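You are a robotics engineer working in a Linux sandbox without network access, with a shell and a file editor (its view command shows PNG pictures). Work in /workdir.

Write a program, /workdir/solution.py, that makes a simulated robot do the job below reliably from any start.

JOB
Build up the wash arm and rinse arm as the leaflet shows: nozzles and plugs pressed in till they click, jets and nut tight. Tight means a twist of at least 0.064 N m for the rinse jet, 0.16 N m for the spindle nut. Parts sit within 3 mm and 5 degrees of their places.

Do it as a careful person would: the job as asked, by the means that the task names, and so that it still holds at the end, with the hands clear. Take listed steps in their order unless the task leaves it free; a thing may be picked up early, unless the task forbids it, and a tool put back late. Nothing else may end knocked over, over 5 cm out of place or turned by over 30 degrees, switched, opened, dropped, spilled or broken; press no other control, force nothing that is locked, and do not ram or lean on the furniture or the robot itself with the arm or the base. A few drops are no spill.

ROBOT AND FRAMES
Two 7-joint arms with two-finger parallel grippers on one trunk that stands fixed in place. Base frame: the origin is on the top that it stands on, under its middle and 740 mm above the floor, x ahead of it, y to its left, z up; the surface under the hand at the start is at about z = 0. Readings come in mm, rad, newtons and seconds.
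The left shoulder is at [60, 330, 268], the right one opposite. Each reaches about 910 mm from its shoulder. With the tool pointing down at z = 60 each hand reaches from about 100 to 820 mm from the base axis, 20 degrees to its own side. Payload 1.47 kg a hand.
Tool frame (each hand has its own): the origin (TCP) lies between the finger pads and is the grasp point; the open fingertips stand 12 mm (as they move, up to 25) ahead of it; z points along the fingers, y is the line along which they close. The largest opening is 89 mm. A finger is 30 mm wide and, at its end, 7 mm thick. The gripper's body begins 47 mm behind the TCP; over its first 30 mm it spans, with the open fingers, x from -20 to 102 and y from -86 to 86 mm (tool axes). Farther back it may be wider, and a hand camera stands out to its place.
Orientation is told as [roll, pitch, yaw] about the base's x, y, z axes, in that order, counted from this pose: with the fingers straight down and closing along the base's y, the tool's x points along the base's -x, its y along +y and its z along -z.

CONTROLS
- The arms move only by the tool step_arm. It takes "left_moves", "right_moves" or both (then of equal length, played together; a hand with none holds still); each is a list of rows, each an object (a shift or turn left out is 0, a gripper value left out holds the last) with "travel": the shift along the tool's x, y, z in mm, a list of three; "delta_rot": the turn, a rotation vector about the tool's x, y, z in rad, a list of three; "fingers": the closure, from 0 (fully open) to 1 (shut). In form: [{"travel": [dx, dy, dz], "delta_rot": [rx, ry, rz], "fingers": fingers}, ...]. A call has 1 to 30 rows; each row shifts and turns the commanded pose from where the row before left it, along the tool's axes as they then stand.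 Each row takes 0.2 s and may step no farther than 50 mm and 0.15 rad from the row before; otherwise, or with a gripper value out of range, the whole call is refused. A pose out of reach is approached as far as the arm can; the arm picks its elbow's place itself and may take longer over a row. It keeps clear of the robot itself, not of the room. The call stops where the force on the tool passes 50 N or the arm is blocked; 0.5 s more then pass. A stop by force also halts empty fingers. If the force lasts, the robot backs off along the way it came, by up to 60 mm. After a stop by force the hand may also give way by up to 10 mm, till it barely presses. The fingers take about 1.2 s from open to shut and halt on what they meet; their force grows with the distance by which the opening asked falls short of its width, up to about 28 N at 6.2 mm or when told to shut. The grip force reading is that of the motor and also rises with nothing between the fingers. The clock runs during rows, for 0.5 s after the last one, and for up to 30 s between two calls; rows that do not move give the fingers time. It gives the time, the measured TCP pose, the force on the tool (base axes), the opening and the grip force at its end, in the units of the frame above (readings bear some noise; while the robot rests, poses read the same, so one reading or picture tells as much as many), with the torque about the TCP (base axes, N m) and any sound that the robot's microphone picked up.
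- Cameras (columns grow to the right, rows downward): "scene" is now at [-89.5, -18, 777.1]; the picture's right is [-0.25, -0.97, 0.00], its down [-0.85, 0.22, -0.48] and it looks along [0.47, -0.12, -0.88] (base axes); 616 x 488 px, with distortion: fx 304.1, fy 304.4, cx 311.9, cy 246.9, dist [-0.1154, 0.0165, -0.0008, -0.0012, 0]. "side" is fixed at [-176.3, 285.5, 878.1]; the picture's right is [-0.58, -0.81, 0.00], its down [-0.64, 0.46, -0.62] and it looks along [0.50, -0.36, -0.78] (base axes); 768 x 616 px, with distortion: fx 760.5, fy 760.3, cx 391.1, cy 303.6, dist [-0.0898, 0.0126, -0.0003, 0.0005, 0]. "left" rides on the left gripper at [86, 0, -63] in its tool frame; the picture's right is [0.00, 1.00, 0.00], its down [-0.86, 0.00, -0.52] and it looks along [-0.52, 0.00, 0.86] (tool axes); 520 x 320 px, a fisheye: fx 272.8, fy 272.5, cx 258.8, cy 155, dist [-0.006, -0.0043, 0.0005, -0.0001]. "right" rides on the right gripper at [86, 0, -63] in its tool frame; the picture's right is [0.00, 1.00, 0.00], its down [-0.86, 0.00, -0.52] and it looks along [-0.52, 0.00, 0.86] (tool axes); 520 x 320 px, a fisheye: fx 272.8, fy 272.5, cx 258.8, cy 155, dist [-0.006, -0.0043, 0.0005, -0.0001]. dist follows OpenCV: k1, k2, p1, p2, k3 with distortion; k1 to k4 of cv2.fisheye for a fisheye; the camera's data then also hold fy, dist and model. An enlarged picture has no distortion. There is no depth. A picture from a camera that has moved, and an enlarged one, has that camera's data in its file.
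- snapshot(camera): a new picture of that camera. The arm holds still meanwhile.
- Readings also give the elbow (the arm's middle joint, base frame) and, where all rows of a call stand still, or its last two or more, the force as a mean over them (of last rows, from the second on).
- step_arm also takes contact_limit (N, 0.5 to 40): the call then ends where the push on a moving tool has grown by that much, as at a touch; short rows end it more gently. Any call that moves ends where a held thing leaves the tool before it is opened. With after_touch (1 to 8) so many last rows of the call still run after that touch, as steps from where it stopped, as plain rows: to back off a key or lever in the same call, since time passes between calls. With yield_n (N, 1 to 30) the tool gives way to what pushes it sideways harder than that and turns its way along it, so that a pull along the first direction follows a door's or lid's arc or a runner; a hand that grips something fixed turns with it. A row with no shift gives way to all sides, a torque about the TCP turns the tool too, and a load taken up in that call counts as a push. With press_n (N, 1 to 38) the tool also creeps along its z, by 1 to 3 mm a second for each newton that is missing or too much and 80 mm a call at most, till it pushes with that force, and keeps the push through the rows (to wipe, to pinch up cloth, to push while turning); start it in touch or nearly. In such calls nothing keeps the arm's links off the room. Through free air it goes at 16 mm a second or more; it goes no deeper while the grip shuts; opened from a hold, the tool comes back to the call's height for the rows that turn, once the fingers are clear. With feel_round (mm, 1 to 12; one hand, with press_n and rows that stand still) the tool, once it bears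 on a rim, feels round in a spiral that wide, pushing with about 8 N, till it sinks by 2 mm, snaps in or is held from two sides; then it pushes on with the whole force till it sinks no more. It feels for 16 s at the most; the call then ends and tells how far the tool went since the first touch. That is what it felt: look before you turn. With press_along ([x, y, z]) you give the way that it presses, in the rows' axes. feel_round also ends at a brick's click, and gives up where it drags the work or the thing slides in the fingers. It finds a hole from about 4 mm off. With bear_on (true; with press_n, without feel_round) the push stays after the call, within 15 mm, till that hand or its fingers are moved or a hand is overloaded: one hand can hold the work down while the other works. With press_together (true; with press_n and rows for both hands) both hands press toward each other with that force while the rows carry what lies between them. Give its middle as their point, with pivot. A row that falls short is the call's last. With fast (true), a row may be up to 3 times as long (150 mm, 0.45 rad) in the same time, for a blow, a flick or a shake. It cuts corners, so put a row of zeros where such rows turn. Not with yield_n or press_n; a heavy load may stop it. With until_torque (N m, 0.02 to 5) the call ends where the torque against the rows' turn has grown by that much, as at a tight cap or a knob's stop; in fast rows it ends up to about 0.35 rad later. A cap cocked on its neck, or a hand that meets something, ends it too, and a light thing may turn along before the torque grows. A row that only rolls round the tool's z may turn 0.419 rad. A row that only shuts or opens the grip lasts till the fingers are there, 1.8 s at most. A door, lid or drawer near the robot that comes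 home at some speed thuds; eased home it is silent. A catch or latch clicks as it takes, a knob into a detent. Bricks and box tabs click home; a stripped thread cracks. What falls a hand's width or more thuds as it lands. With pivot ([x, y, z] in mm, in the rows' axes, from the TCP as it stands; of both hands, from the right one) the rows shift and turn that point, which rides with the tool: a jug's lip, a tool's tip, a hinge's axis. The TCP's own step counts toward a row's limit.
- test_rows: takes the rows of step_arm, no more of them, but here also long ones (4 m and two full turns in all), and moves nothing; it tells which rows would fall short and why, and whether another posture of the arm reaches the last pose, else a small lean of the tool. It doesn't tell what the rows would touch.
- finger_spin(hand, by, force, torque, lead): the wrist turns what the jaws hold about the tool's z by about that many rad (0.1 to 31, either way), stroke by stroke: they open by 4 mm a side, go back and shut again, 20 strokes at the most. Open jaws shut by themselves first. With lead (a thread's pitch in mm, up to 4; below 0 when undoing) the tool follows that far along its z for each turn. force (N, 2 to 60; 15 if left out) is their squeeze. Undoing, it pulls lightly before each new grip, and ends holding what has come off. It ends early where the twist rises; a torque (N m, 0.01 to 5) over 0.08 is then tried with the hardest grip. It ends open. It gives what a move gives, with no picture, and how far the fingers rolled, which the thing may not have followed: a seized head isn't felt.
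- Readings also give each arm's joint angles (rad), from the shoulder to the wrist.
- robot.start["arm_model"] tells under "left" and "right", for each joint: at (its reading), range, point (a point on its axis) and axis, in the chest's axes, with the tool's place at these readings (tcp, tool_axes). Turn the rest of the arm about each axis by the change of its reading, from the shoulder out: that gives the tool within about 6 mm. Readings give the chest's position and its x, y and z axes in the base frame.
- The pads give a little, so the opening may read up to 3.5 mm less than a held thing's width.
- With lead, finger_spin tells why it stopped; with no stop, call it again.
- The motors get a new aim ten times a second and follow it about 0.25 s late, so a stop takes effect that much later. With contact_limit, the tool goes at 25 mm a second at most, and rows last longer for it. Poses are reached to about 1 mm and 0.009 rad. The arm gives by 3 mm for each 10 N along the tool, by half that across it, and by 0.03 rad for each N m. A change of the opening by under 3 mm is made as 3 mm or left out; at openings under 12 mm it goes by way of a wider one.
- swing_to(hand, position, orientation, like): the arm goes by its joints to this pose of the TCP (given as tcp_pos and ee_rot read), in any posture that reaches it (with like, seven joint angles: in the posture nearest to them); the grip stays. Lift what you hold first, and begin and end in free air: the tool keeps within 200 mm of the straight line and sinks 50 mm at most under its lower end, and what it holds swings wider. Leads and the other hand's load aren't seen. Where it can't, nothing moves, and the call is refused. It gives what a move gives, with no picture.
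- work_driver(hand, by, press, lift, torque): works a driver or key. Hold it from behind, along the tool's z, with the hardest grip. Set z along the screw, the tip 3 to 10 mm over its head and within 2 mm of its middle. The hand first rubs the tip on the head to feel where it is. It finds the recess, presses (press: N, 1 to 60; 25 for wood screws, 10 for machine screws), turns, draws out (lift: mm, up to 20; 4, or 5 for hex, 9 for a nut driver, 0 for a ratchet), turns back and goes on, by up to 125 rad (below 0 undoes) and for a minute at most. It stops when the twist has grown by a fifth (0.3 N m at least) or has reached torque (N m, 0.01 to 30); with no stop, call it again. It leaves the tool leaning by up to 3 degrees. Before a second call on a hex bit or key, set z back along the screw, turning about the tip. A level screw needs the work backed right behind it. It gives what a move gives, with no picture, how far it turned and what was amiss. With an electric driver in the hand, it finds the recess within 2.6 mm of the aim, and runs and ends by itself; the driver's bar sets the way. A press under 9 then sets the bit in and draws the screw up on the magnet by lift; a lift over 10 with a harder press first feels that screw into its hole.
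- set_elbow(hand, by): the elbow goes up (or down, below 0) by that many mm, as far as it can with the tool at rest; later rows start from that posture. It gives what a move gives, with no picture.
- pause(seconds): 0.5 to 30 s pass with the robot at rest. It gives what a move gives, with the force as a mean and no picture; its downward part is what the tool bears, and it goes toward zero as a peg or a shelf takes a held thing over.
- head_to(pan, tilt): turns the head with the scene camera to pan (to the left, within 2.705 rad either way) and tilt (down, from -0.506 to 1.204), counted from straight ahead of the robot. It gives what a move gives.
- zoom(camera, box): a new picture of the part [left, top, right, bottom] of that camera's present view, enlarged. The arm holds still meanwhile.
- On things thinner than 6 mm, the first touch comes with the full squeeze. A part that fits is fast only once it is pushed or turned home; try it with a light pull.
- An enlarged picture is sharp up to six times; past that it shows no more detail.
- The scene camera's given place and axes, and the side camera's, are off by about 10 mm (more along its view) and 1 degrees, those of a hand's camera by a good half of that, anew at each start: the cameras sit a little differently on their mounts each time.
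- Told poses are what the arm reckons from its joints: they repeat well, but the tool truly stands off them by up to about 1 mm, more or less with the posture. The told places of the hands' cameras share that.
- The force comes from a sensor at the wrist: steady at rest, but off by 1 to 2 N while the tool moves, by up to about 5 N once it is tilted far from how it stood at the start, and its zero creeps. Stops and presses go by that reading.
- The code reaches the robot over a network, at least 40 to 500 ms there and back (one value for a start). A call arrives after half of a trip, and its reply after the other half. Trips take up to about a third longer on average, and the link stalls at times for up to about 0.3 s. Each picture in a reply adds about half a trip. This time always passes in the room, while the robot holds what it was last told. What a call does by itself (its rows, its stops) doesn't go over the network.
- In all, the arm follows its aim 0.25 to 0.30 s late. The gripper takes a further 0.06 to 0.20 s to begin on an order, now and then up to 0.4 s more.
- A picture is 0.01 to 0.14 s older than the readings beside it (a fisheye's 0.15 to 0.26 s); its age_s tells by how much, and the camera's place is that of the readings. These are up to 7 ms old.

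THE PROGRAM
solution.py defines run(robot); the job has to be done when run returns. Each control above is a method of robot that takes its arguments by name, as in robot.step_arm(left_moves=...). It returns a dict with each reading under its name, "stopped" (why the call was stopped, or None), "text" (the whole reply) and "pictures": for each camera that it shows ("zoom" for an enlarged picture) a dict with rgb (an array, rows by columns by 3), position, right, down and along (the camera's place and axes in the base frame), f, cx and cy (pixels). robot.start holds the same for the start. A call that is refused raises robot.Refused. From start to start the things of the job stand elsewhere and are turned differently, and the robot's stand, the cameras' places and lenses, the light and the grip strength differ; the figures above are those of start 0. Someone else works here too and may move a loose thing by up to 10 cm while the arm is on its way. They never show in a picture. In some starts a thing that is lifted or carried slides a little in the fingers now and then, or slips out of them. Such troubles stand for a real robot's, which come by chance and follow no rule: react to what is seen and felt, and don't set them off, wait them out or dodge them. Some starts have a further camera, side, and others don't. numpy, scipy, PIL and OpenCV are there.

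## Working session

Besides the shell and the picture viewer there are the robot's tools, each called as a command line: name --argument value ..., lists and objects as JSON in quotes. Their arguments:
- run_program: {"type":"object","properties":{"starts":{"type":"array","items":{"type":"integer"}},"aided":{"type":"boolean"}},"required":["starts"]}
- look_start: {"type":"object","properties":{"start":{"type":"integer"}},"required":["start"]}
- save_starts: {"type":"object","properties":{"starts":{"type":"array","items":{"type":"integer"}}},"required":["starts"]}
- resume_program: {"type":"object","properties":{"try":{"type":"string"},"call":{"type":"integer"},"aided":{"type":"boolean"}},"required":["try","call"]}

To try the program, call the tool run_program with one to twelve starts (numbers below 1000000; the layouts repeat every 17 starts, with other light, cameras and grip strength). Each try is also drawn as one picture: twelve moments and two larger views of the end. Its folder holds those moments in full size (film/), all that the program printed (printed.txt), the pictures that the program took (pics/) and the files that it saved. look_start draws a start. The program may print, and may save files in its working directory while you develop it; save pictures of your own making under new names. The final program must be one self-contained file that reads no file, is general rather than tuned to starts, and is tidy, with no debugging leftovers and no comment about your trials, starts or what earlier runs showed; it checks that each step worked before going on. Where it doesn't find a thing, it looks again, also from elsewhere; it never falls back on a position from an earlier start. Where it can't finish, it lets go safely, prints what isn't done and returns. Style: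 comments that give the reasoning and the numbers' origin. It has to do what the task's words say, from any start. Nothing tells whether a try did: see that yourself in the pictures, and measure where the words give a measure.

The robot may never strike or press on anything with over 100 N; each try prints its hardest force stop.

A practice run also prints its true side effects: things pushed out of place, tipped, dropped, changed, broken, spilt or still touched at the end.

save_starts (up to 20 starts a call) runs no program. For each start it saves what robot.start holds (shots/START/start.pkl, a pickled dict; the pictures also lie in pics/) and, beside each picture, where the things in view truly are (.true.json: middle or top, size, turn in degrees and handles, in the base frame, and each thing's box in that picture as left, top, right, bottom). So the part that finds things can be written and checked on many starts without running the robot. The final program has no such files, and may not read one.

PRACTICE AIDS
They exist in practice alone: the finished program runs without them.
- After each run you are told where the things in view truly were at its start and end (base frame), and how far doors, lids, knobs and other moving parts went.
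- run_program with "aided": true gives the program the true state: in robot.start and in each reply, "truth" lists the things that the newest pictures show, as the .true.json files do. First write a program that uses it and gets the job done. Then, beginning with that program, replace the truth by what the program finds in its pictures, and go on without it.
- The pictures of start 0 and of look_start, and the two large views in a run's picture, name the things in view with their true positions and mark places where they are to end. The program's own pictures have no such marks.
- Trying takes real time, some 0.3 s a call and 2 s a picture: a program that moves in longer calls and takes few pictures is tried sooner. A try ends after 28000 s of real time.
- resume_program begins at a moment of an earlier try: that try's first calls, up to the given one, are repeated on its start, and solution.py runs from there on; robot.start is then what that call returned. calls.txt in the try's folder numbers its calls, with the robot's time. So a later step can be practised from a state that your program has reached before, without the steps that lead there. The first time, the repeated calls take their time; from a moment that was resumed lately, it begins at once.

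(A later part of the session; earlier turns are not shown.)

```bash
cd /workdir; cat src/50_vision.py src/60_looking.py
```

```text
# ---------------------------------------------------------------- pictures

class Camera:
    """A camera's lens, and what calibration adds: its true seat on the mount and the colour of its white."""

    def __init__(self, name, data):
        self.name, self.size = name, data["rgb"].shape[1::-1]
        self.matrix = np.array([[data["f"], 0, data["cx"]], [0, data["fy"], data["cy"]], [0, 0, 1]])
        self.distortion, self.fisheye = np.array(data["dist"], float), data["model"] == "fisheye"
        self.mount, self.white = Pose([0, 0, 0]), np.ones(3)

    def pixels(self, points):
        """Where points, given in the camera's frame, fall in its plain (distorted) view."""
        project = cv2.fisheye.projectPoints if self.fisheye else cv2.projectPoints
        return project(points.reshape(-1, 1, 3), np.zeros(3), np.zeros(3), self.matrix, self.distortion)[0].reshape(-1, 2)


def told_pose(data):
    u, _, vt = np.linalg.svd(np.stack([data["right"], data["down"], data["along"]], 1))
    return Pose(data["position"], u @ vt)


class Picture:
    """A picture without distortion. `hidden` marks the pixels that the robot itself covers."""

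    def __init__(self, rgb, pose, f, centre):
        self.rgb, self.pose, self.f, self.centre = rgb, pose, f, np.array(centre, float)
        self.hidden = np.zeros(rgb.shape[:2], np.uint8)

    def project(self, points):
        c = self.pose.local(points)
        return self.f * c[..., :2] / np.maximum(c[..., 2:], 1.0) + self.centre

    def rays(self, uv):
        return np.concatenate([(uv - self.centre) / self.f, np.ones(np.shape(uv)[:-1] + (1,))], -1) @ self.pose.R.T

    def hit(self, uv, z):
        """Where the lines of sight meet the level z."""
        rays = self.rays(np.asarray(uv, float))
        return self.pose.p + rays * (z - self.pose.p[2]) / rays[..., 2:]

    def scale(self, point):
        """Pixels per mm at a point."""
        return self.f / max(self.pose.local(point)[2], 1.0)

    @staticmethod
    def sample(image, uv, outside=0):
        uv = uv.astype(np.float32)
        return cv2.remap(image, uv[..., 0], uv[..., 1], cv2.INTER_LINEAR, borderValue=outside)

    def cover(self, bodies, margin):
        """`hidden`, and with it the pixels of convex bodies (each a set of points), widened by so many pixels."""
        mask = self.hidden.copy()
        for points in bodies:
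            points = points[self.pose.local(points)[:, 2] > 8]
            if len(points) > 2:
                hull = cv2.convexHull(self.project(points).clip(-8000, 8000).astype(np.int32))
                cv2.fillConvexPoly(mask, hull, 255)
                cv2.polylines(mask, [hull], True, 255, 1 + 2 * int(margin))
        return mask

    def shows(self, uv, mask):
        return self.sample(mask, uv[None], 255)[0] == 0 if len(uv) else np.zeros(0, bool)


def overhead(pictures, low, high, scale):
    """Joins pictures taken from one place into one that looks straight down from there, so that things on the
    table have the same size all over it: `scale` pixels per mm, between the corners low and high."""
    eye = pictures[0].pose.p
    whole = Picture(np.zeros((int((high[0] - low[0]) * scale), int((high[1] - low[1]) * scale), 3), np.float32),
                    Pose(eye, [[0, -1, 0], [-1, 0, 0], [0, 0, -1]]), eye[2] * scale,
                    [(high[1] - eye[1]) * scale, (high[0] - eye[0]) * scale])
    table = whole.hit(np.moveaxis(np.indices(whole.hidden.shape)[::-1], 0, -1), 0.0)
    best = np.zeros(whole.hidden.shape)
    for picture in pictures:
        uv = picture.project(table)
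        depth = np.minimum(uv, np.array(picture.hidden.shape[::-1]) - 1 - uv).min(-1)
        chosen = (depth > best) & (picture.sample(picture.hidden, uv) == 0)
        whole.rgb[chosen], best[chosen] = picture.sample(picture.rgb, uv)[chosen], depth[chosen]
    whole.hidden[best == 0] = 255
    return whole


def find_rectangle(picture, signal, size, z, middle, span, yaws):
    """The pose of the level rectangle, within `span` of a place, that holds most of a signal and has least of it round."""
    step, best = 2.0, (-np.inf, None)
    along = np.arange(-span - max(size) / 2 - 20, span + max(size) / 2 + 20, step)
    grid = np.stack(np.meshgrid(along, along, [0], indexing="ij"), -1)[:, :, 0]
    inner, outer = [tuple(2 * int((s + extra) / step / 2) + 1 for s in size[::-1]) for extra in (0, 30)]
    for yaw in yaws:
        frame = Pose([middle[0], middle[1], z], about_z(yaw))
        uv = picture.project(frame(grid))
        value = (signal(picture.sample(picture.rgb, uv)) - 0.5) * (picture.sample(picture.hidden, uv, 255) == 0)
        score = 2 * cv2.boxFilter(value, -1, inner, normalize=False) - cv2.boxFilter(value, -1, outer, normalize=False)
        score[np.abs(grid).max(-1) > span] = -np.inf
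        if score.max() > best[0]:
            best = score.max(), Pose(frame(grid.reshape(-1, 3)[score.argmax()]), frame.R)
    return best[1]


# ---------------------------------------------------------------- fitting outlines

def outline(picture, feature, pose, spacing):
    """Points on a feature's outline, `spacing` pixels apart, and their outward normals in the picture."""
    hulls = []
    for body in feature.bodies + feature.front:
        points = pose(body)
        uv = picture.project(points)
        order = cv2.convexHull(uv.astype(np.float32), returnPoints=False).ravel()
        sides = uv[np.r_[order[1:], order[0]]] - uv[order]
        hulls.append((points[order], uv[order], unit(sides[:, ::-1] * [1, -1]), norm(sides)))
    found, normals = [], []
    for i, (corners, _, outward, lengths) in enumerate(hulls[:len(feature.bodies)]):
        ends = np.cumsum(lengths)
        along = np.arange(spacing / 2, min(ends[-1], 8000), spacing)
        k = np.searchsorted(ends, along)
        points = corners[k] + (1 - (ends[k] - along) / lengths[k])[:, None] * (corners[(k + 1) % len(corners)] - corners[k])
        uv, free = picture.project(points), np.ones(len(k), bool)
        for _, other, other_outward, _ in hulls[:i] + hulls[i + 1:]:
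            free &= (uv @ other_outward.T - (other * other_outward).sum(1)).max(1) > 1.5
        found.append(points[free])
        normals.append(outward[k][free])
    return np.concatenate(found), np.concatenate(normals)


def both_sides(profiles):
    """The means over the three pixels before and the three after each place along profiles."""
    sums = np.cumsum(profiles, 1) / 3
    return sums[:, 4:-6] - sums[:, 1:-9], sums[:, 8:-2] - sums[:, 5:-5]


def find_edges(picture, signal, uv, normals, reach):
    """Looks along each normal, `reach` pixels either way, for the sharpest step: shadows and mirror images on the
    table are blurred. A step that leaves the signal's colour is preferred, but glare can wash any colour out.
    The edge is put at the middle of the change, as blur doesn't shift that. Gives the places and the steps."""
    along = np.arange(-reach - 5, reach + 6)
    colours = picture.sample(picture.rgb, uv[:, None] + along[:, None] * normals[:, None])
    inner, outer = both_sides(np.sqrt(colours))
    drop = np.sqrt(norm(inner - outer) / 5)
    if signal:
        inner, outer = both_sides(signal(colours))
        drop = drop * (0.8 + 0.6 * (inner - outer))
    best = (drop * (1 - 0.3 * (along[5:-5] / reach) ** 2)).argmax(1)
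    rows, near = np.arange(len(uv))[:, None], best[:, None] + np.arange(2, 9)
    change = ((colours[rows, near + 1] - colours[rows, near - 1]) ** 2).sum(-1) ** 1.5 + 1e-6
    return uv + ((change * along[near]).sum(1) / change.sum(1))[:, None] * normals, drop[rows[:, 0], best]


class Edges:
    """Edges found in a picture for points of a model. Each edge and the camera span a plane that its point has to lie in."""

    def __init__(self, picture, mask, pose, features, reach, floor):
        self.eye, scale = picture.pose.p, picture.scale(pose.p)
        points, planes, drops = [np.zeros((0, 3))], [np.zeros((0, 3))], [np.zeros(0)]
        end_on = unit(self.eye - pose.p) @ pose.z
        for feature in features:
            if feature.facing and feature.facing * end_on < 0.2:
                continue
            found, normals = outline(picture, feature, pose, max(feature.spacing * scale, 2.5))
            uv = picture.project(found)
            shown = picture.shows(uv + 4 * normals, mask) & picture.shows(uv - 4 * normals, mask) & (found[:, 2] > floor)
            if shown.any():
                uv, drop = find_edges(picture, feature.signal, uv[shown], normals[shown], max(2, int(reach * scale)))
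                points.append(pose.local(found[shown]))
                planes.append(unit(np.cross(picture.rays(uv), picture.rays(uv + normals[shown, ::-1] * [-1, 1]))))
                drops.append(drop)
        self.points, self.planes = np.concatenate(points), np.concatenate(planes)
        self.weights = ramp(np.concatenate(drops), 0.25, 0.5)

    def misses(self, pose):
        return ((pose(self.points) - self.eye) * self.planes).sum(1)


def stiffness(shift, twist, axes=np.eye(3)):
    """How firmly a pose is known, from its likely errors along (mm) and about (rad) three axes."""
    spread = np.r_[np.broadcast_to(shift, 3), np.broadcast_to(twist, 3)]
    both = np.kron(np.eye(2), axes)
    return both @ np.diag(spread ** -2.0) @ both.T


def fit(views, features, start, firmness, reaches=(5, 2.5, 1.2, 0.8), floor=-np.inf):
    """Moves a model from `start` till its outlines lie on the edges in the views (pairs of picture and mask).
    What lies under the level `floor` is hidden. Gives the pose, the share of the outline that has an edge on it, and the edges."""
    pose = start
    for reach in reaches:
        edges = [Edges(picture, mask, pose, features, reach, floor) for picture, mask in views]
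        planes, weights = np.concatenate([e.planes for e in edges]), np.concatenate([e.weights for e in edges])
        if len(weights) < 8:
            return start, 0.0, edges
        noise = max(0.15, reach / 4)
        for _ in range(4):
            misses = np.concatenate([e.misses(pose) for e in edges])
            slopes = np.c_[planes, np.cross(np.concatenate([e.points for e in edges]) @ pose.R.T, planes)]
            # Neighbouring edges err together, so that about six of them tell as much as a single one would.
            weighted = slopes.T * weights / (noise ** 2 + misses ** 2) / 6
            off = np.r_[pose.p - start.p, turn_of(pose.R @ start.R.T)]
            step = -np.linalg.solve(weighted @ slopes + firmness, weighted @ misses + firmness @ off)
            pose = Pose(pose.p + step[:3], turn(step[3:]) @ pose.R)
    misses = np.concatenate([e.misses(pose) for e in edges])
    return pose, float(np.mean(weights / (1 + (misses / (0.3 + 0.3 * reaches[-1])) ** 4))), edges


def fit_widely(views, features, start, firmness, reaches, floor=-np.inf):
    """Like `fit`, without the edges. Shiny steel has false edges near the true ones, so where the fit is poor
    it is begun again from poses that are drawn as widely as the firmness allows."""
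    pose, share, _ = fit(views, features, start, firmness, reaches, floor)
    if share < 0.6:
        draws = np.random.default_rng(0).multivariate_normal(np.zeros(6), 2 * np.linalg.inv(firmness), 50)
        fits = [fit(views, features, Pose(start.p + d[:3], turn(d[3:]) @ start.R), firmness, reaches, floor) for d in draws]
        best = max(fits, key=lambda entry: entry[1])
        if best[1] > max(0.55, share + 0.1):
            return best[:2]
    return pose, share


# ---------------------------------------------------------------- recognising parts

def peaks(score, least, apart):
    """The pixels where a score is highest within a distance, the highest first."""
    rows, columns = np.nonzero((score > least) & (score == ndimage.maximum_filter(score, 1 + 2 * int(apart * 0.7))))
    kept = []
    for k in np.argsort(-score[rows, columns]):
        uv = np.array([columns[k], rows[k]], float)
        if all(norm(uv - other) > apart for other in kept):
            kept.append(uv)
    return kept


def blobs(flat, kind):
    """Lines of sight to the patches of a kind's colour and size in an overhead picture."""
    radius = min(kind.width / 2, 25) * flat.f / (flat.pose.p[2] - 20)
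    reach = int(radius * 1.5) + 1
    distance = np.hypot(*np.mgrid[-reach:reach + 1, -reach:reach + 1]) / radius
    inside = ramp(distance, 1.05, 0.8) * (distance > 0.9 * kind.bore / kind.width)
    around = (distance > 1.15) & (distance < 1.5)
    template = (inside / inside.sum() - 0.6 * around / around.sum()).astype(np.float32)
    rgb = flat.rgb
    if kind.colour is black:        # against its own background, as the table is dark in places and glares in others
        background = cv2.medianBlur(rgb.max(-1).clip(0, 255).astype(np.uint8), 4 * int(radius) + 1)
        rgb = rgb * (105 / np.clip(background, 60, 150).astype(np.float32))[..., None]
    score = cv2.filter2D(kind.colour(rgb) * (flat.hidden == 0), -1, template, borderType=cv2.BORDER_CONSTANT)
    return peaks(score, 0.36, 1.3 * radius)


def search_outline(flat, kind, z, yaws):
    """The likeliest level poses of a steel part, whose origin lies at about the height z, by matching the
    directions of its edges all over an overhead picture. Directions are doubled, so that the sign doesn't count."""
    shade = np.sqrt(flat.rgb)
    field = ((cv2.Sobel(shade, -1, 1, 0) + 1j * cv2.Sobel(shade, -1, 0, 1)) ** 2).sum(-1)
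    field *= ramp(np.sqrt(np.abs(field)), 1, 5) / (np.abs(field) + 1e-6) * (cv2.dilate(flat.hidden, np.ones((5, 5))) == 0)
    size = [fft.next_fast_len(n + 120) for n in field.shape]
    spectrum = fft.fft2(ndimage.gaussian_filter(field, 1.0).astype(np.complex64), size)
    face, found = kind.bodies[0][:, 2].max(), []
    for yaw in yaws:
        template, pose = np.zeros(size, np.complex64), Pose(flat.hit([0, 0], z + face), about_z(yaw))
        for feature in kind.features[:2]:
            points, normals = outline(flat, Feature(body * [1, 1, 0] for body in feature.bodies), pose, 1.0)
            u, v = flat.project(points).round().astype(int).T
            template[v, u] = (normals @ [1, 1j]) ** 2
        score = fft.ifft2(spectrum * fft.fft2(template).conj()).real[:field.shape[0], :field.shape[1]]
        v, u = np.unravel_index(score.argmax(), score.shape)
        found.append((score[v, u] / np.abs(template).sum(), Pose(flat.hit([u, v], z + face) - face * UP, pose.R)))
    return [pose for _, pose in sorted(found, key=lambda entry: -entry[0])[:5]]


def rest_on(kind, axes, place, floor):
    """The pose in which a part with these axes touches the level `floor`."""
    return Pose([place[0], place[1], floor - (kind.points @ axes[2]).min()], axes)


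def lying_tilt(kind):
    """A part lies on the side of its head; only the bush tips on to its stem, by atan(9 / 22)."""
    return np.radians(68 if kind is BUSH else 90)


def attitudes(kind):
    """The ways in which a part may lie."""
    upright = [about_z(k * np.pi / 9) for k in range(3 if kind is NUT else 1)]
    if len(kind.bodies) == 1:
        return upright + [about_z(k * np.pi / 4) @ about_y(np.pi / 2) for k in range(4 if kind is SPACER else 0)]
    return (upright + [about_y(np.pi) @ axes for axes in upright]
            + [about_z(k * np.pi / 6) @ about_y(lying_tilt(kind)) for k in range(12)])


def coloured(picture, mask, part):
    """How far a part's outline is filled with its colour: 0.7 or more for a real one, little for a fit to stray edges."""
    uv = picture.project(np.concatenate([0.7 * body + 0.3 * body.mean(0) for body in part.bodies()]))
    uv = uv[picture.shows(uv, mask)]
    return part.kind.colour(picture.sample(picture.rgb, uv[None])).mean() if len(uv) else 0.0


def recognise(views, kind, sight, floors):
    """The best fit of a kind of part on a line of sight (a picture and a pixel). It is first tried in each way that it
    can rest on one of the levels `floors`. It is then let free, as it may lean on something."""
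    def refit(part, height, tilt, reaches):
        spin = 0.25 if kind is NUT or abs(part.pose.z[2]) < 0.9 else tilt
        in_socket = SOCKET_FLOOR in floors and part.pose.z[2] > 0.99 and abs(part.pose.p[2] - kind.middle - SOCKET_FLOOR) < 1.5
        return Part(kind, *fit(views, kind.features, part.pose, stiffness([4, 4, height], [tilt, tilt, spin]), reaches,
                               RACK_TOP if in_socket else -np.inf)[:2], close)

    def best(parts, count=1):
        return sorted(parts, key=lambda part: -part.share)[:count]

    def rested(offsets):
        for axes in attitudes(kind):
            for floor in floors:
                if floor != SOCKET_FLOOR or (axes[2, 2] > 0.99 and kind in (NOZZLE, PLUG, JET)):
                    middle = sight[0].hit(sight[1], rest_on(kind, axes, np.zeros(2), floor)(kind.bulk * UP)[2])
                    for offset in offsets:
                        yield refit(Part(kind, Pose(middle - kind.bulk * axes[:, 2] + offset, axes)), 0.05, 0.002,
                                    (0.25 * kind.width, 0.13 * kind.width, 1.5))

    close = len(views) > 1
    resting = list(rested([0]))
    if kind.colour is black and best(resting)[0].share < 0.65:      # its shadow may have drawn the line of sight aside
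        resting += rested([0.22 * kind.width * toward(k * np.pi / 3) for k in range(6)])
    # The arm's own reckoning is off by up to 1 mm, so the height is not held quite fast.
    fine = (1.5, 1, 0.8, 0.8) if close else (2, 1.5, 1.5)
    part = best(refit(part, 0.12, 0.002, fine) for part in best(resting, 3))[0]
    if part.share > (0.9 if close else 0.7):
        return part
    leaning = best(refit(part, 3 if close else 1, 0.2, (5, 4, 3) + fine) for part in best(resting, 4))[0]
    return leaning if leaning.share > part.share + 0.25 * (1.05 - part.share) else part


# ---------------------------------------------------------------- looking

def corners(solid):
    return solid.pose(np.array(list(np.ndindex(2, 2, 2))) * 2 * solid.half - solid.half)


def view_pose(target, axes, distance, aside=24.0):
    """The tool pose from which the hand's camera has a target at some distance, `aside` degrees off the fingers' direction."""
    sight = axes @ [-np.sin(np.radians(aside)), 0, np.cos(np.radians(aside))]
    return Pose(target - distance * sight - axes @ CAMERA_AT, axes)


class Eyes:
    """Takes pictures, and calibrates the cameras on the bench."""

    def __init__(self, rig):
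        self.rig, self.bench = rig, None
        self.cameras = {name: Camera(name, rig.robot.start["pictures"][name]) for name in ("scene",) + HANDS}
        self.seat = {hand: rig.pose(hand).inverse() * told_pose(rig.robot.start["pictures"][hand]) for hand in HANDS}
        self.head = None

    def told(self, name):
        return self.head if name == "scene" else self.rig.pose(name) * self.seat[name]

    def zoom(self, name, box):
        camera = self.cameras[name]
        data = self.rig.call("zoom", camera=name, box=[int(v) for v in box])["pictures"]["zoom"]
        rgb = cv2.GaussianBlur(data["rgb"].astype(np.float32), (0, 0), 0.9) / camera.white.astype(np.float32)
        picture = Picture(rgb, told_pose(data) * camera.mount, data["f"], [data["cx"], data["cy"]])
        picture.hidden = picture.cover(self.robot_bodies(name), 4)
        return picture

    def robot_bodies(self, name):
        """The robot's own parts that may come into a camera's view, each as a set of points."""
        bodies = [corners(MAST[0].grown(3))] if name == "scene" else []
        for hand in HANDS:
            solids = finger_solids(self.rig.opening(hand)) + ([] if hand == name else BODY_SOLIDS)
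            bodies += [self.rig.pose(hand)(corners(solid)) for solid in solids]
            if hand != name:
                bodies += [centre + radius * BALL for centre, radius in zip(*arm_balls(hand, self.rig.joints(hand), NO_BALLS))]
        return bodies

    def shoot(self, name, target, radius):
        """An enlarged picture of what lies within `radius` of a point."""
        camera = self.cameras[name]
        seen = (self.told(name) * camera.mount).local(target)
        middle, half = camera.pixels(seen)[0], camera.matrix[0, 0] * np.arctan(radius / norm(seen))
        half = min(half, min(camera.size) / 2 - 1)
        middle = np.clip(middle, half, np.array(camera.size) - half)
        if name in HANDS:
            self.rig.rest(name, 1)      # a hand's picture is up to 0.26 s old
        return self.zoom(name, np.r_[middle - half, middle + half])

    def view(self, hand, target, radius, distance, slant, solids, unlike=None):
        """A hand's picture of a place, from the nearest pose whose line of sight is free of the solids, slants from
        the vertical by so many degrees (from, to), and differs by 30 degrees from that of the picture `unlike`."""
        now = self.rig.pose(hand)
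        poses = [view_pose(target, aim(yaw, pitch), distance, aside) for yaw in range(0, 360, 30)
                 for pitch in (0, -20, -40, -60, 15) for aside in (14, 28, 42) if slant[0] <= abs(pitch + aside) <= slant[1]]
        for pose in sorted(poses, key=lambda p: norm(p.p - now.p) + 120 * norm(turn_of(now.R.T @ p.R)) + 250 * (1 + p.z[2])):
            sight = unit(pose(CAMERA_AT) - target)
            if unlike and angle_between(sight, unlike.pose.p - target) < np.radians(30):
                continue
            if not apart(target + np.arange(25, distance, 6)[:, None] * sight, solids, 12):
                continue
            try:
                self.rig.go(hand, pose)
            except NoWay:
                continue
            return self.shoot(hand, target, radius)
        raise NoWay(f"the {hand} camera has no view of this place")

    def panorama(self):
        """The whole work place from the head, out of six enlarged pictures."""
        camera, pictures = self.cameras["scene"], []
        for x in (-135, 110):
            for y in (-410, 0, 410):
                patch = self.bench(corners(Solid([x - 135, y - 215, 0], [x + 135, y + 215, 30])))
                uv = camera.pixels((self.head * camera.mount).local(patch))
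                pictures.append(self.zoom("scene", np.r_[np.maximum(uv.min(0), 0), np.minimum(uv.max(0), camera.size)]))
        return overhead(pictures, *self.bounds(), 1.4)

    def bounds(self):
        return self.bench.p + [-280, -630, 0], self.bench.p + [260, 620, 0]

    def find_bench(self):
        """Finds the blue mat; the head camera's told place is good for about 25 mm on the table."""
        self.rig.call("head_to", pan=0.0, tilt=1.1)
        self.rig.call("pause", seconds=0.5)
        self.head = told_pose(self.rig.call("snapshot", camera="scene")["pictures"]["scene"])
        picture = self.zoom("scene", [0, 0, *self.cameras["scene"].size])
        picture.hidden[:] = 0
        mat = find_rectangle(picture, bluish, 2 * MAT.half[:2], MAT_TOP, [380, 0], 260, np.radians(np.arange(-30, 31)))
        self.set_bench(Pose(level(mat.p), mat.R), margin=25)

    def set_bench(self, bench, margin=0.0):
        self.bench = bench
        self.rig.room = MAST + [solid.moved(bench).grown(margin) for solid in SURROUNDINGS]

    def rack_edges(self, picture, side):
        rack = RACKS[side].moved(self.bench)
        found = find_rectangle(picture, not_bluish, 2 * rack.half[:2], RACK_TOP, rack.pose.p, 45, [heading(rack.pose.x)])
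        start = Pose(level(found.p - self.bench.R @ RACKS[side].pose.p), self.bench.R)
        middle = Pose(RACKS[side].pose.p)
        return fit([(picture, picture.hidden)], [Feature([middle.local(corners(RACKS[side]))], not_bluish, 3)], start * middle,
                   stiffness(10, 0.03), (8, 4, 2, 1.2, 0.8))

    def calibrate_hand(self, hand):
        """The rack on the hand's side is seen with the wrist turned several ways and from two heights. Only the
        camera's true seat and the rack's true place make all these views agree."""
        camera, rack = self.cameras[hand], RACKS[hand].moved(self.bench)
        size, views = rack.half[0], []
        for yaw, pitch, distance in ((0, 0, 290), (-70, 0, 200), (-130, -10, 260), (-20, -22, 220), (60, 0, 260), (120, 0, 200)):
            try:
                self.rig.go(hand, view_pose(rack.pose.p, aim(yaw * MIRROR[hand], pitch), distance + size - 60, 28))
            except NoWay:
                continue
            picture = self.shoot(hand, rack.pose.p, size * 1.45 + (15 if views else 35))
            seen, share, (edges,) = self.rack_edges(picture, hand)
            if share > 0.5:
                views.append((picture, edges))
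                rack = Solid(-rack.half, rack.half, Pose([*seen.p[:2], rack.pose.p[2]], rack.pose.R))
        if len(views) < 3:
            raise Trouble(f"the {hand} camera doesn't find its rack")

        def placed(x):
            return Pose(rack.pose.p + [x[6], x[7], 0], about_z(x[8] / 100) @ rack.pose.R)

        def misses(x):
            change = Pose(x[:3], turn(x[3:6] / 100))
            return np.concatenate([e.weights * e.misses(p.pose * change.inverse() * p.pose.inverse() * placed(x))
                                   for p, e in views] + [0.03 * x[:6]])

        x = least_squares(misses, np.zeros(9), loss="soft_l1", f_scale=0.3).x
        x = least_squares(misses, x, loss="cauchy", f_scale=0.2).x
        camera.mount = camera.mount * Pose(x[:3], turn(x[3:6] / 100))
        camera.white = camera.white * np.median([self.white_of(p, placed(x), rack.half) for p, _ in views], 0)
        print(hand, x, np.median(np.abs(misses(x))), len(views), camera.white)  #DEV
        return placed(x).p

    @staticmethod
    def white_of(picture, pose, half):
        """The colour of a rack's top, scaled so that it comes out as 200 in each channel."""
        points = pose(np.random.default_rng(0).uniform(-0.8, 0.8, (1, 200, 3)) * [half[0], half[1], 0] + [0, 0, half[2]])
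        return np.median(picture.sample(picture.rgb, picture.project(points))[0], 0) / 200

    def calibrate(self):
        places = {hand: self.calibrate_hand(hand) for hand in HANDS}
        for hand in HANDS:
            self.rig.park(hand)
        plan = {hand: RACKS[hand].pose.p for hand in HANDS}
        axes = about_z(heading(places["left"] - places["right"]) - heading(plan["left"] - plan["right"]))
        self.set_bench(Pose(level(np.mean([places[hand] - axes @ plan[hand] for hand in HANDS], 0)), axes))
        print('bench', self.bench.p, heading(self.bench.x), norm(places["left"] - places["right"]) - norm(plan["left"] - plan["right"]))  #DEV

        camera, picture = self.cameras["scene"], self.panorama()
        mat = find_rectangle(picture, bluish, 2 * MAT.half[:2], MAT_TOP, self.bench.p, 50, np.radians(np.arange(-4, 4.1, 0.5)) + heading(axes[:, 0]))
        features = [Feature([corners(MAT)], bluish, 8)] + [Feature([corners(rack)], not_bluish, 3) for rack in RACKS.values()]
        seen, share, _ = fit([(picture, picture.hidden)], features, Pose(level(mat.p), mat.R), stiffness(15, 0.03), (12, 8, 4, 2, 1.5, 1.5))
        camera.mount = self.head.inverse() * self.bench * seen.inverse() * self.head
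        camera.white = self.white_of(picture, seen * RACKS["left"].pose, RACKS["left"].half)
        print('head', camera.mount.p, turn_of(camera.mount.R) * 100, share, camera.white)  #DEV
```

```bash
cd /workdir; cat src/65_scene.py src/70_grasps.py
```

```text
# ---------------------------------------------------------------- what is where

class Scene:
    """Keeps track of the manifold, of what is built on it and of the loose parts."""

    def __init__(self, rig, eyes):
        self.rig, self.eyes = rig, eyes
        self.fixtures, self.manifold, self.built, self.loose = [], None, [], []
        self.wall_gap = 5.0

    def floor(self, points):
        """The height of what a part at these places would rest on."""
        return np.max([(np.abs(solid.pose.local(points)) < solid.half)[..., :2].all(-1) * (solid.pose.p[2] + solid.half[2])
                       for solid in self.fixtures], 0)

    def floors(self, point):
        """The levels that a part seen about here may rest on."""
        levels = {float(self.floor(point + 7 * toward(a))) for a in np.arange(4) * np.pi / 2}
        return sorted(levels | ({SOCKET_FLOOR} if RACK_TOP in levels else set()))

    def standing(self):
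        return ([self.manifold] if self.manifold else []) + self.built

    def bars(self):
        return [part for part in self.built if part.kind in ARMS]

    def obstacles(self, *without):
        return (self.fixtures + [solid.grown(self.wall_gap) for solid in self.rig.room]
                + [solid for part in self.loose if part not in without for solid in part.bounds()]
                + [solid.grown(1) for part in self.standing() if part not in without for solid in part.solids()])

    def tall(self, *without):
        """The solids that may hang over a loose part or hide it."""
        return [solid for part in self.standing() + [p for p in self.loose if p.kind in ARMS] if part not in without
                for solid in part.solids()]

    def hands_for(self, place):
        """Both hands, the nearer first."""
        return HANDS if place[1] > 0 else HANDS[::-1]

    def home(self, kind, manifold=None):
        """The axes of a fitted part. Seen from above, the leaflet has the arms crossed and midway between the
        manifold's four bolts; the wash arm is put across the bench, where each hand reaches one end."""
        yaw = heading(self.eyes.bench.x)
        return about_z(yaw + wrap(heading((manifold or self.manifold.pose).x) - yaw, np.pi / 2) + np.pi / 2 * (kind is WASH_ARM))

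    def missing(self, kind):
        return kind.count - sum(part.kind is kind for part in self.loose + self.built)

    def off_limits(self, picture):
        """Hides the leaflet, whose drawings show the same parts, and the next work place."""
        picture.hidden = picture.cover([corners(solid.moved(self.eyes.bench)) for solid in SURROUNDINGS[2:]], 0)

    def find_steel(self, picture, flat, kind):
        z, yaws = (0.0, np.arange(0, 90, 10)) if kind is MANIFOLD else (kind.middle + 12, np.arange(0, 180, 2))
        firmness = stiffness([8, 8, 0.01], [0.001, 0.001, 0.3]) if kind is MANIFOLD else stiffness([8, 8, 6], [0.04, 0.04, 0.1])
        fits = [fit([(picture, picture.hidden)], kind.features, start, firmness, (6, 4, 2.5, 1.5))[:2]
                for start in search_outline(flat, kind, z, np.radians(yaws))]
        return Part(kind, *max(fits, key=lambda entry: entry[1]))

    def find_small(self, views, flat, expected=()):
        """The small parts that the views show. They are sought at the patches of colour in an overhead picture, and where expected."""
        kinds = [kind for kind in SMALL_KINDS if sum(part.kind is kind for part in self.built) < kind.count]
        sights = [(kind, uv) for kind in kinds for uv in blobs(flat, kind)]
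        for part in expected:
            uv = flat.project(part.pose.p)
            if not any(kind is part.kind and norm(uv - other) < 4 * flat.scale(part.pose.p) for kind, other in sights):
                sights.append((part.kind, uv))
        found = [recognise(views, kind, (flat, uv), self.floors(flat.hit(uv, 22))) for kind, uv in sights]
        kept = []
        for part in sorted(found, key=lambda p: -p.share):
            if (part.share > 0.5 and max(coloured(*view, part) for view in views) > 0.3
                    and all(norm(level(part.pose.p - p.pose.p)) > 0.3 * (part.kind.width + p.kind.width) for p in kept)):
                kept.append(part)
        return kept

    def unhidden(self, picture, parts):
        """Marks what some parts cover in a picture from the head, and gives a coarser copy of it."""
        picture.hidden = picture.cover([body for part in parts for body in part.bodies()], 1)
        return overhead([picture], *self.eyes.bounds(), 0.55)

    def follow_built(self, picture):
        """Sees whether the manifold has been moved, and whether the arms on it have swung round."""
        if not self.manifold or self.refit([picture], self.manifold, stiffness([2, 2, 0.01], 0.005), (4, 2.5, 1.5))[1] < 0.4:
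            found = self.find_steel(picture, self.unhidden(picture, []), MANIFOLD)
            self.manifold = self.manifold or found
            if found.share > 0.35:
                self.manifold.move(Pose(found.pose.p, self.home(MANIFOLD, found.pose)))
                self.manifold.close = False
        for bar in self.bars()[::-1]:
            views = self.masks([picture], [other for other in self.bars() if other.pose.p[2] > bar.pose.p[2]])
            pose, share, _ = max((fit(views, bar.kind.features[:1], bar.pose.turned(about_z(a), bar.pose.p), stiffness(2, 0.04), (5, 3, 1.5))
                                  for a in np.radians(range(-90, 90, 3))), key=lambda entry: entry[1])
            swing = heading(pose.x) - heading(bar.pose.x)
            print('  swing', bar, np.degrees(wrap(swing)), share)  #DEV
            if share > 0.5 and abs(wrap(swing)) > 0.01:
                bar.move(bar.pose.turned(about_z(swing), bar.pose.p))

    def read(self, picture):
        """The loose parts in the head's picture."""
        steel = []
        for kind in ARMS:
            if not any(bar.kind is kind for bar in self.bars()):
                steel.append(self.find_steel(picture, self.unhidden(picture, self.standing() + steel), kind))
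        self.unhidden(picture, self.standing() + steel)
        return steel + self.find_small([(picture, picture.hidden)], overhead([picture], *self.eyes.bounds(), 0.7))

    def survey(self):
        """Looks the whole bench over with the head."""
        for hand in HANDS:
            self.rig.park(hand)
        picture = self.eyes.panorama()
        self.off_limits(picture)
        self.follow_built(picture)
        known, self.loose = self.loose, []
        for part in self.read(picture):
            same = [old for old in known if old.kind is part.kind and norm(old.pose.p - part.pose.p) < (15 if part.kind in ARMS else 7)]
            self.loose.append(same[0] if same and same[0].close and part.kind not in ARMS else part)
            known = [old for old in known if old not in same]
        for old in known:       # it may only be hidden from the head, so a hand will look there
            if self.missing(old.kind) > 0:
                self.loose.append(Part(old.kind, old.pose, 0.0))
        self.update_work()
        print('survey', self.manifold, self.loose)  #DEV
        if not self.manifold.close:
            self.manifold.close = True      # where a hand's camera can't make it out, the head's finding stands
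            self.measure(self.manifold)

    def search(self, kind):
        """Looks for a kind of part: with the head, then closely at the parts of the same colour, and then place by place
        with the hands' cameras, which see behind the built arms and the mast. It pauses whenever it may have found one."""
        def look_alikes():
            for part in [part for part in self.loose if part.kind.colour is kind.colour and not part.close]:
                with suppress(NoWay):
                    self.inspect(part.pose.p)
                    yield True

        self.survey()
        yield True
        if kind in ARMS:
            return
        yield from look_alikes()
        for place in self.eyes.bench([[x, y, 15] for y in (100, -100, 300, -300, 500, -500) for x in (100, -70, -240)]
                                     + [[290, y, 15] for y in (330, -330, 500, -500)]):
            with suppress(NoWay):
                found = [part for part in self.read_close(self.views(place, 140, 270, count=1), place, 120)
                         if all(norm(level(part.pose.p - other.pose.p)) > 14 for other in self.loose)]
                print('sweep', place, found)  #DEV
                self.loose += found
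                if any(part.kind.colour is kind.colour for part in found):
                    yield from look_alikes()

    def update_work(self):
        self.rig.work = [solid for part in self.standing() for solid in part.solids()]

    def masks(self, pictures, parts, above=-np.inf):
        """Pairs each picture with the mask of some parts; of their bodies, only those that reach above a level count."""
        bodies = [body for part in parts for body in part.bodies() if body[:, 2].max() > above]
        return [(picture, picture.cover(bodies, 3)) for picture in pictures]

    def views(self, target, radius, distance, subject=None, count=2):
        """A steep and a slanting picture of a place, by the nearer hand that has a view of it."""
        for hand in self.hands_for(target):
            self.rig.park(OTHER[hand])
            self.rig.fingers(hand, max(self.rig.opening(hand), 40))
            try:
                pictures = []
                for slant in ((0, 28), (36, 48))[:count]:
                    pictures.append(self.eyes.view(hand, target, radius, distance, slant, self.tall(subject) if count > 1 else [], *pictures))
                return pictures
            except NoWay:
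                continue
        raise NoWay("neither hand has a view of this place")

    def read_close(self, pictures, place, radius):
        """The small parts round a place in a hand's pictures."""
        large = self.standing() + [part for part in self.loose if part.kind in ARMS]
        for picture in pictures:
            self.off_limits(picture)
        views = self.masks(pictures, large)
        flat = overhead(pictures[:1], place - radius - 25, place + radius + 25, 1.0)
        flat.hidden = flat.cover([body for part in large for body in part.bodies()], 0)
        expected = [part for part in self.loose if part.kind in SMALL_KINDS and norm(level(part.pose.p - place)) < radius - 5]
        found = [part for part in self.find_small(views, flat, expected) if norm(level(part.pose.p - place)) < radius]
        for i, part in enumerate(found):
            others = [other for other in found if other is not part]
            if any(norm(other.pose.p - part.pose.p) < other.kind.radius + part.kind.radius + 12 for other in others):
                sight = flat, flat.project(part.pose.p)
                found[i] = recognise(self.masks(pictures, large + others), part.kind, sight, self.floors(part.pose.p))
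        return found

    def inspect(self, place):
        """Measures the small parts round a place with a hand's camera, and forgets those that aren't there."""
        found = self.read_close(self.views(place, 55, 185), place, 45)
        self.loose = found + [part for part in self.loose if part.kind in ARMS or (
            norm(level(part.pose.p - place)) > 20 and all(norm(level(part.pose.p - new.pose.p)) > 14 for new in found))]
        print('inspect', place, found)  #DEV

    def refit(self, pictures, part, firmness, reaches=(3, 2, 1.2, 0.8), held=()):
        """The pose of a known part in new pictures, and the share of its outline that they show there."""
        in_socket = part in self.loose and part.heights()[0] < self.floor(part.pose.p) - 5
        others = [other for other in self.loose + (self.built if part in self.built else self.standing()) if other is not part]
        pose, share = fit_widely(self.masks(pictures, others + list(held), part.pose.p[2] + 1), part.kind.features, part.pose,
                                 firmness, reaches, RACK_TOP if in_socket else -np.inf)
        print('  refit', part, 'by', pose.p - part.pose.p, np.degrees(turn_of(pose.R @ part.pose.R.T)), round(share, 2), 'pic', pictures[0].index)  #DEV
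        return pose, share

    def measure(self, part):
        """Measures a part with a hand's camera. A small one is then replaced by what is found there."""
        if part.kind in SMALL_KINDS:
            return self.inspect(part.pose.p)
        is_bar = part.kind in ARMS
        pictures = self.views(part.pose.p + UP * (0 if is_bar else 25), 115, 260, part)
        firmness = stiffness(4, 0.04) if is_bar else stiffness([5, 5, 0.01], [0.001, 0.001, 0.1])
        pose, part.share = self.refit(pictures, part, firmness, (6, 4, 2.5, 1.5, 1, 0.8))
        if part.share < 0.4:
            raise Trouble(f"the {part.kind.name} isn't where it was seen")
        part.move(pose)
        part.close = True
        self.update_work()


# ---------------------------------------------------------------- planning grasps

# The tool's pitches at which a part is put down. Below -60 and above 34 degrees the hand's body meets the table.
PITCHES = (0, -15, 15, -30, 30, 34, -40, -48, -56, -60)
PAD_SPOTS = np.stack(np.meshgrid(np.arange(-14, 14.1, 0.5), [0], np.arange(-20, 4, 0.5)), -1).reshape(-1, 3)
PAD_GAP = 0.6       # between the pads' corners and the table
WASH_ZONE, RINSE_ZONE = np.array([72, 245]), np.array([200, 80])        # where the fitted arms bar the way to the table


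class Way:
    """How a part is to be gripped and put down. The fingers take it by a `band`, or by its two ends where that is
    None. It is put down with the tool at `pitch` and its axis at `tilt` from upright. On its seat the pads end
    `pad_gap` above the band's lower edge; else the table is the limit."""

    def __init__(self, kind, band, pitch, tilt=0, pad_gap=None):
        self.pitch, self.tilt, self.by_ends = pitch, tilt, band is None
        ends = kind.points[:, 2]
        middle, half, self.width = band or ((ends.min() + ends.max()) / 2, 4.0, float(np.ptp(ends)))
        self.middle = middle * UP
        self.line = half * (UP if self.by_ends else self.axes(0)[2])        # of contact, in the tool frame
        self.room = half - pad_gap if pad_gap else rest_on(kind, about_y(np.radians(tilt)), [0, 0], 0)(self.middle)[2] - PAD_GAP
        self.cost = 0.01 * abs(pitch) + 0.5 * (band != kind.bands[0])

    def axes(self, spin):
        """The tool's axes in the part's frame."""
        return aim(spin, 0, self.tilt) if self.by_ends else aim(spin, self.pitch + self.tilt)

    def grasp(self, part, spin, opening, *limits):
        """The grasp that has the line of contact well inside the pads, or None where too little of it is on them.
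        Each of the limits is a direction in the tool frame, and how far the pads may stand out that way from the line's middle."""
        tip = tip_depth(self.width)
        spots = PAD_SPOTS + [0, 0, tip]
        for way, room in limits + ((-aim(0, self.pitch)[2], self.room),):
            reach = max(np.abs(way[:2]) @ [FINGER_HALF, gape / 2 + 7] + way[2] * tip_depth(gape) for gape in (self.width, opening))
            spots = spots[spots @ way >= reach - room]
        points = spots[:, None] + np.linspace(-1, 1, 9)[:, None] * self.line
        inside = np.minimum(FINGER_HALF - np.abs(points[..., 0]), tip - points[..., 2])
        covered = ramp(inside, 0, 3).mean(1)
        worth = covered + 0.02 * np.minimum(inside[:, 4], 9) - 0.002 * np.abs(spots[:, 0])
        if not len(spots) or covered[worth.argmax()] < 0.38:
            return None
        axes = self.axes(spin)
        return Grasp(part, Pose(self.middle - axes @ spots[worth.argmax()], axes), self, opening, self.cost + 2 * (1.2 - worth.max()))


class Grasp:
    """`hold` is the tool's pose in the part's frame. The fingers come to it with an `opening`."""

    def __init__(self, part, hold, way, opening, cost):
        self.part, self.hold, self.way, self.opening, self.cost = part, hold, way, opening, cost
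        self.width, self.axes, self.hand = way.width, hold.R, None      # the axes stay as planned if the part slides

    def tool(self):
        return self.part.pose * self.hold

    def approach(self):
        """The pose from which the pads go down along the part's sides."""
        tool = self.tool()
        return tool + 22 * unit(UP - (UP @ tool.y) * tool.y)

    def load(self):
        balls = self.part.kind.balls
        return np.c_[self.hold.local(balls[:, :3]), balls[:, 3]]

    def has_room(self, tool, solids, tall):
        """Whether the hand, open or shut, clears the solids at a pose, and the tall ones on its way up from there."""
        skin = tool(hand_skin(self.opening))
        return (apart(skin, solids, 0.3) and apart(tool(hand_skin(self.width)), solids, 0.3)
                and apart(skin + np.arange(12, 110, 12)[:, None, None] * UP, tall, 0.5))


class Planner:
    """Finds how a part can be taken and where it can be put down. Nothing moves."""

    def __init__(self, rig, scene):
        self.rig, self.scene = rig, scene
        self.comfort = np.inf       # the most that a posture may cost
        self.whim = 0.0             # chance is added to the costs when a step is tried again, so that it goes another way

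    def posture_cost(self, space, poses):
        cost = space.entry(poses, self.rig.joints(space.hand))[1]
        return cost + self.whim * self.rig.rng.random() if cost < self.comfort else np.inf

    def pinned(self, part, without):
        """Whether an arm lies on the part or hangs over it."""
        bars = [solid for bar in self.scene.loose + self.scene.built if bar.kind in ARMS and bar not in without
                and bar.heights()[1] > part.heights()[1] for solid in bar.solids()]
        skin = np.concatenate([solid.skin(4) for solid in part.solids()])
        return not apart(skin + np.arange(6, 130, 8)[:, None, None] * UP, bars, -2.5)

    def grasps(self, part, ways, without=()):
        """The grasps that the things round a part leave room for, the most upright first."""
        if self.pinned(part, without):
            return
        solids, tall = self.scene.obstacles(part, *without), self.scene.tall(part, *without)
        level_spin = np.degrees(heading(part.pose.R.T @ np.cross(UP, part.pose.z))) + 90
        options = []
        for way in ways:
            for k, spin in enumerate((0, 180) if part.kind in ARMS else level_spin + np.arange(0, 360, 15)):
                tool = part.pose.R @ way.axes(spin)
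                lean, roll = np.degrees([np.arccos(np.clip(-tool[2, 2], -1, 1)), np.arcsin(min(abs(tool[2, 1]), 1))])
                if lean < 67 and roll < 32:
                    options.append((0.01 * lean + 0.025 * roll + 0.05 * (k % 2), way, spin))
        for cost, way, spin in sorted(options, key=lambda option: option[0] + option[1].cost):
            if grasp := self.fitting(part, way, spin, solids, tall):
                grasp.cost += cost
                yield grasp

    def fitting(self, part, way, spin, solids, tall):
        """The deepest grasp that there is room for; the last one tried leaves a finger on the mat's edge."""
        down = -(part.pose.R @ way.axes(spin))[2]
        height = part.pose(way.middle)[2] - max(part.heights()[0], self.scene.floor(part.pose.p)) - PAD_GAP
        for lift in (0, 2, 4, 6, MAT_TOP):
            for spare in (12, 6):
                grasp = way.grasp(part, spin, way.width + spare, (down, height - lift))
                if (grasp and grasp.has_room(grasp.tool(), solids, tall) and apart(grasp.approach()(hand_skin(grasp.opening)), solids, 1)
                        and all(apart(grasp.hold(hand_skin(gape)), part.kind.solids, 0.2) for gape in (way.width + 1, grasp.opening))):
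                    grasp.cost += 0.06 * (12 - spare)
                    return grasp
        return None

    def reachable(self, hand, grasps):
        """Those of the grasps that the arm can make, with a view of the part from above; the best of each dozen first."""
        while batch := list(islice(grasps, 12)):
            for grasp in batch:
                space = self.rig.space(hand, hand_balls(grasp.opening), alone=True)
                hover, target = space.above(grasp.approach()), grasp.tool()([0, 0, 20])
                grasp.hand = hand
                grasp.cost += 0.5 * self.posture_cost(space, [hover, grasp.approach(), grasp.tool()])
                grasp.cost += 2 * (not apart(np.linspace(target, hover(CAMERA_AT), 30), self.scene.tall(grasp.part), 8))
            yield from sorted((grasp for grasp in batch if grasp.cost < np.inf), key=lambda grasp: grasp.cost)

    def placings(self, grasp, goals, alone=True):
        """Those of a part's goal poses that the hand can put it in, the best first."""
        space = self.rig.space(grasp.hand, np.r_[hand_balls(grasp.width), grasp.load()], alone)
        solids, tall = self.scene.obstacles(grasp.part), self.scene.tall(grasp.part)
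        if not alone:
            other = OTHER[grasp.hand]
            solids += [s.moved(self.rig.pose(other)).grown(8) for s in finger_solids(self.rig.opening(other)) + BODY_SOLIDS]
        costs = [self.posture_cost(space, [space.above(goal * grasp.hold), goal * grasp.hold])
                 if grasp.has_room(goal * grasp.hold, solids, tall) else np.inf for goal in goals]
        return [goals[i] for i in np.argsort(costs) if costs[i] < np.inf]

    def ways_to(self, seat):
        """The ways of putting a part on its seat that the spindle and the other parts leave room for."""
        kind, ways = seat.kind, []
        solids = self.scene.obstacles(*self.scene.loose)
        for pitch in (0,) if seat.base.kind in ARMS or kind is NUT else PITCHES:
            way = Way(kind, kind.bands[0], pitch, pad_gap=seat.pad_gap)
            grasp = way.grasp(None, 0, kind.width + 12)
            if grasp and any(grasp.has_room(goal * grasp.hold, solids, self.rig.work) for goal in seat.goals()):
                ways.append(way)
        return ways

    @staticmethod
    def ways_aside(part, upright):
        """A part that stands on its head is let go 20 degrees short of lying, and tips the rest of the way itself;
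        that leaves room for a better grip."""
        kind = part.kind
        if upright:
            return [Way(kind, band, pitch) for band in kind.bands for pitch in PITCHES]
        if len(kind.bands) == 1:
            return []
        lying = 110 if part.tilt() > 135 else 90
        return ([Way(kind, band, pitch, tilt) for band in kind.bands for pitch in PITCHES for tilt in (lying, -lying)]
                + [Way(kind, None, 0, tilt) for tilt in (90, -90)])

    def to_seat(self, part, seat, without=()):
        """A grasp with which the part can be put on its seat as it lies, or None."""
        ways = self.ways_to(seat)
        for hand in seat.hands(self.scene.hands_for(part.pose.p)):
            failed = []
            for grasp in self.reachable(hand, (g for g in self.grasps(part, ways, without) if g.way not in failed)):
                if grasp.way not in failed:
                    if self.placings(grasp, seat.goals()):
                        return grasp
                    failed.append(grasp.way)
        return None

    def spots(self, part, wish):
        """Free, level places for a part, near `wish` and outside the arms' zones, the best first, each with a heading."""
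        scene, kind = self.scene, part.kind
        grid = np.stack(np.meshgrid(np.arange(-230, 161, 15), np.arange(-450, 451, 15), [0]), -1).reshape(-1, 3)
        places = scene.eyes.bench(grid)
        solids = [solid for solid in scene.obstacles(part) if solid not in scene.fixtures[-2:]]
        found = []
        for yaw in np.arange(6) * np.pi / 6 if kind in ARMS else [0]:
            balls = places[:, None] + kind.balls[:, :3] @ about_z(yaw).T
            floors = scene.floor(balls[:, :, None] + (kind.balls[0, 3] + 6) * np.array([toward(k * np.pi / 3) for k in range(6)]))
            balls[..., 2] = floors.max((1, 2))[:, None] + 6
            room = np.min([solid.distance(balls) for solid in solids], 0).min(1) - kind.balls[0, 3]
            offset = np.abs(scene.manifold.pose.local(balls)[..., :2])
            barred = (offset < WASH_ZONE).all(-1) | (offset < RINSE_ZONE).all(-1) & (kind in (JET, TOP_WASHER, NUT))
            cost = norm(level(places - wish)) / 350 - np.minimum(room, 45) / 25 + 0.5 * (floors[:, 0, 0] != MAT_TOP)
            usable = (np.ptp(floors, axis=(1, 2)) == 0) & (floors[:, 0, 0] <= MAT_TOP) & (room > 10) & ~barred.any(1)
            found += [(cost[i], places[i] + floors[i, 0, 0] * UP, yaw) for i in np.flatnonzero(usable & (norm(level(places - part.pose.p)) > 40))]
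        kept = []
        for _, place, yaw in sorted(found, key=lambda entry: entry[0]):
            if all(norm(place - other) > 45 for other, _ in kept):
                kept.append((place, yaw))
                yield kept[-1]

    def put_aside(self, grasp, wish, useful):
        """A pose at a free spot that the hand can put the part in and that is `useful`, or None."""
        kind, way = grasp.part.kind, grasp.way
        for place, along in islice(self.spots(grasp.part, wish), 10):
            yaws = np.degrees(along) + np.array([0, 180]) if kind in ARMS else range(0, 360, 30)
            goals = [rest_on(kind, aim(yaw, way.pitch) @ grasp.axes.T, place, place[2]) for yaw in yaws]
            for goal in self.placings(grasp, goals)[:4 if way.tilt else 1]:
                if useful(Part(kind, goal, close=True)):
                    return goal
        return None

    def to_spot(self, part, upright, wish, useful, without=()):
        """A grasp and a goal pose that bring the part to a free spot, upright or on its side; or None."""
        for hand in self.scene.hands_for(part.pose.p):
            failed = []
            for grasp in self.reachable(hand, (g for g in self.grasps(part, self.ways_aside(part, upright), without) if g.way not in failed)):
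                if grasp.way not in failed:
                    if goal := self.put_aside(grasp, wish, useful):
                        return grasp, goal
                    failed.append(grasp.way)
                if len(failed) == 3:
                    break
        return None

    def can_take(self, part, ways, hands, *without):
        return any(next(self.reachable(hand, islice(self.grasps(part, ways, without), 12)), None) for hand in hands)

    def better_place(self, part, wish, useful, without=()):
        """The next move toward having the part upright at a `useful` spot. Where it can't be stood up from where
        it lies, or only with the arm twisted up, it is first laid down where it can."""
        def can_stand(laid):
            axes = shortest_turn(laid.pose.z, level(laid.pose.z)) @ laid.pose.R
            laid.pose = rest_on(laid.kind, axes, laid.pose.p, laid.heights()[0])
            return self.can_take(laid, self.ways_aside(laid, True), self.scene.hands_for(laid.pose.p), part)

        for self.comfort in (4.0, np.inf):
            if plan := self.to_spot(part, True, wish, useful, without) or self.to_spot(part, False, part.pose.p, can_stand, without):
                break
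        self.comfort = np.inf
        return plan

    def on_bar(self, hand, bar, reach):
        """Grasps on a fitted arm, `reach` along it from the spindle, with the pads 14 mm down its sides."""
        kind = bar.kind
        band = kind.face - 7, 7, round(2 * float(np.interp(abs(reach), *kind.half_widths.T)), 1)
        solids, tall = self.scene.obstacles(bar), self.scene.tall(bar, *bar.carried)
        grasps = []
        for spin in (0, 180):
            for pitch in (0, -20, 20):
                grasp = Way(kind, band, pitch, pad_gap=0.1).grasp(bar, spin, band[2] + 20)
                grasp.hold += [reach, 0, 0]
                # Its camera, which stands far out, is best turned away from the other hand.
                grasp.cost += 0.8 * (grasp.hold.x[0] * reach < 0)
                if grasp.has_room(grasp.tool(), solids, tall):
                    grasps.append(grasp)
        return self.reachable(hand, iter(grasps))
```

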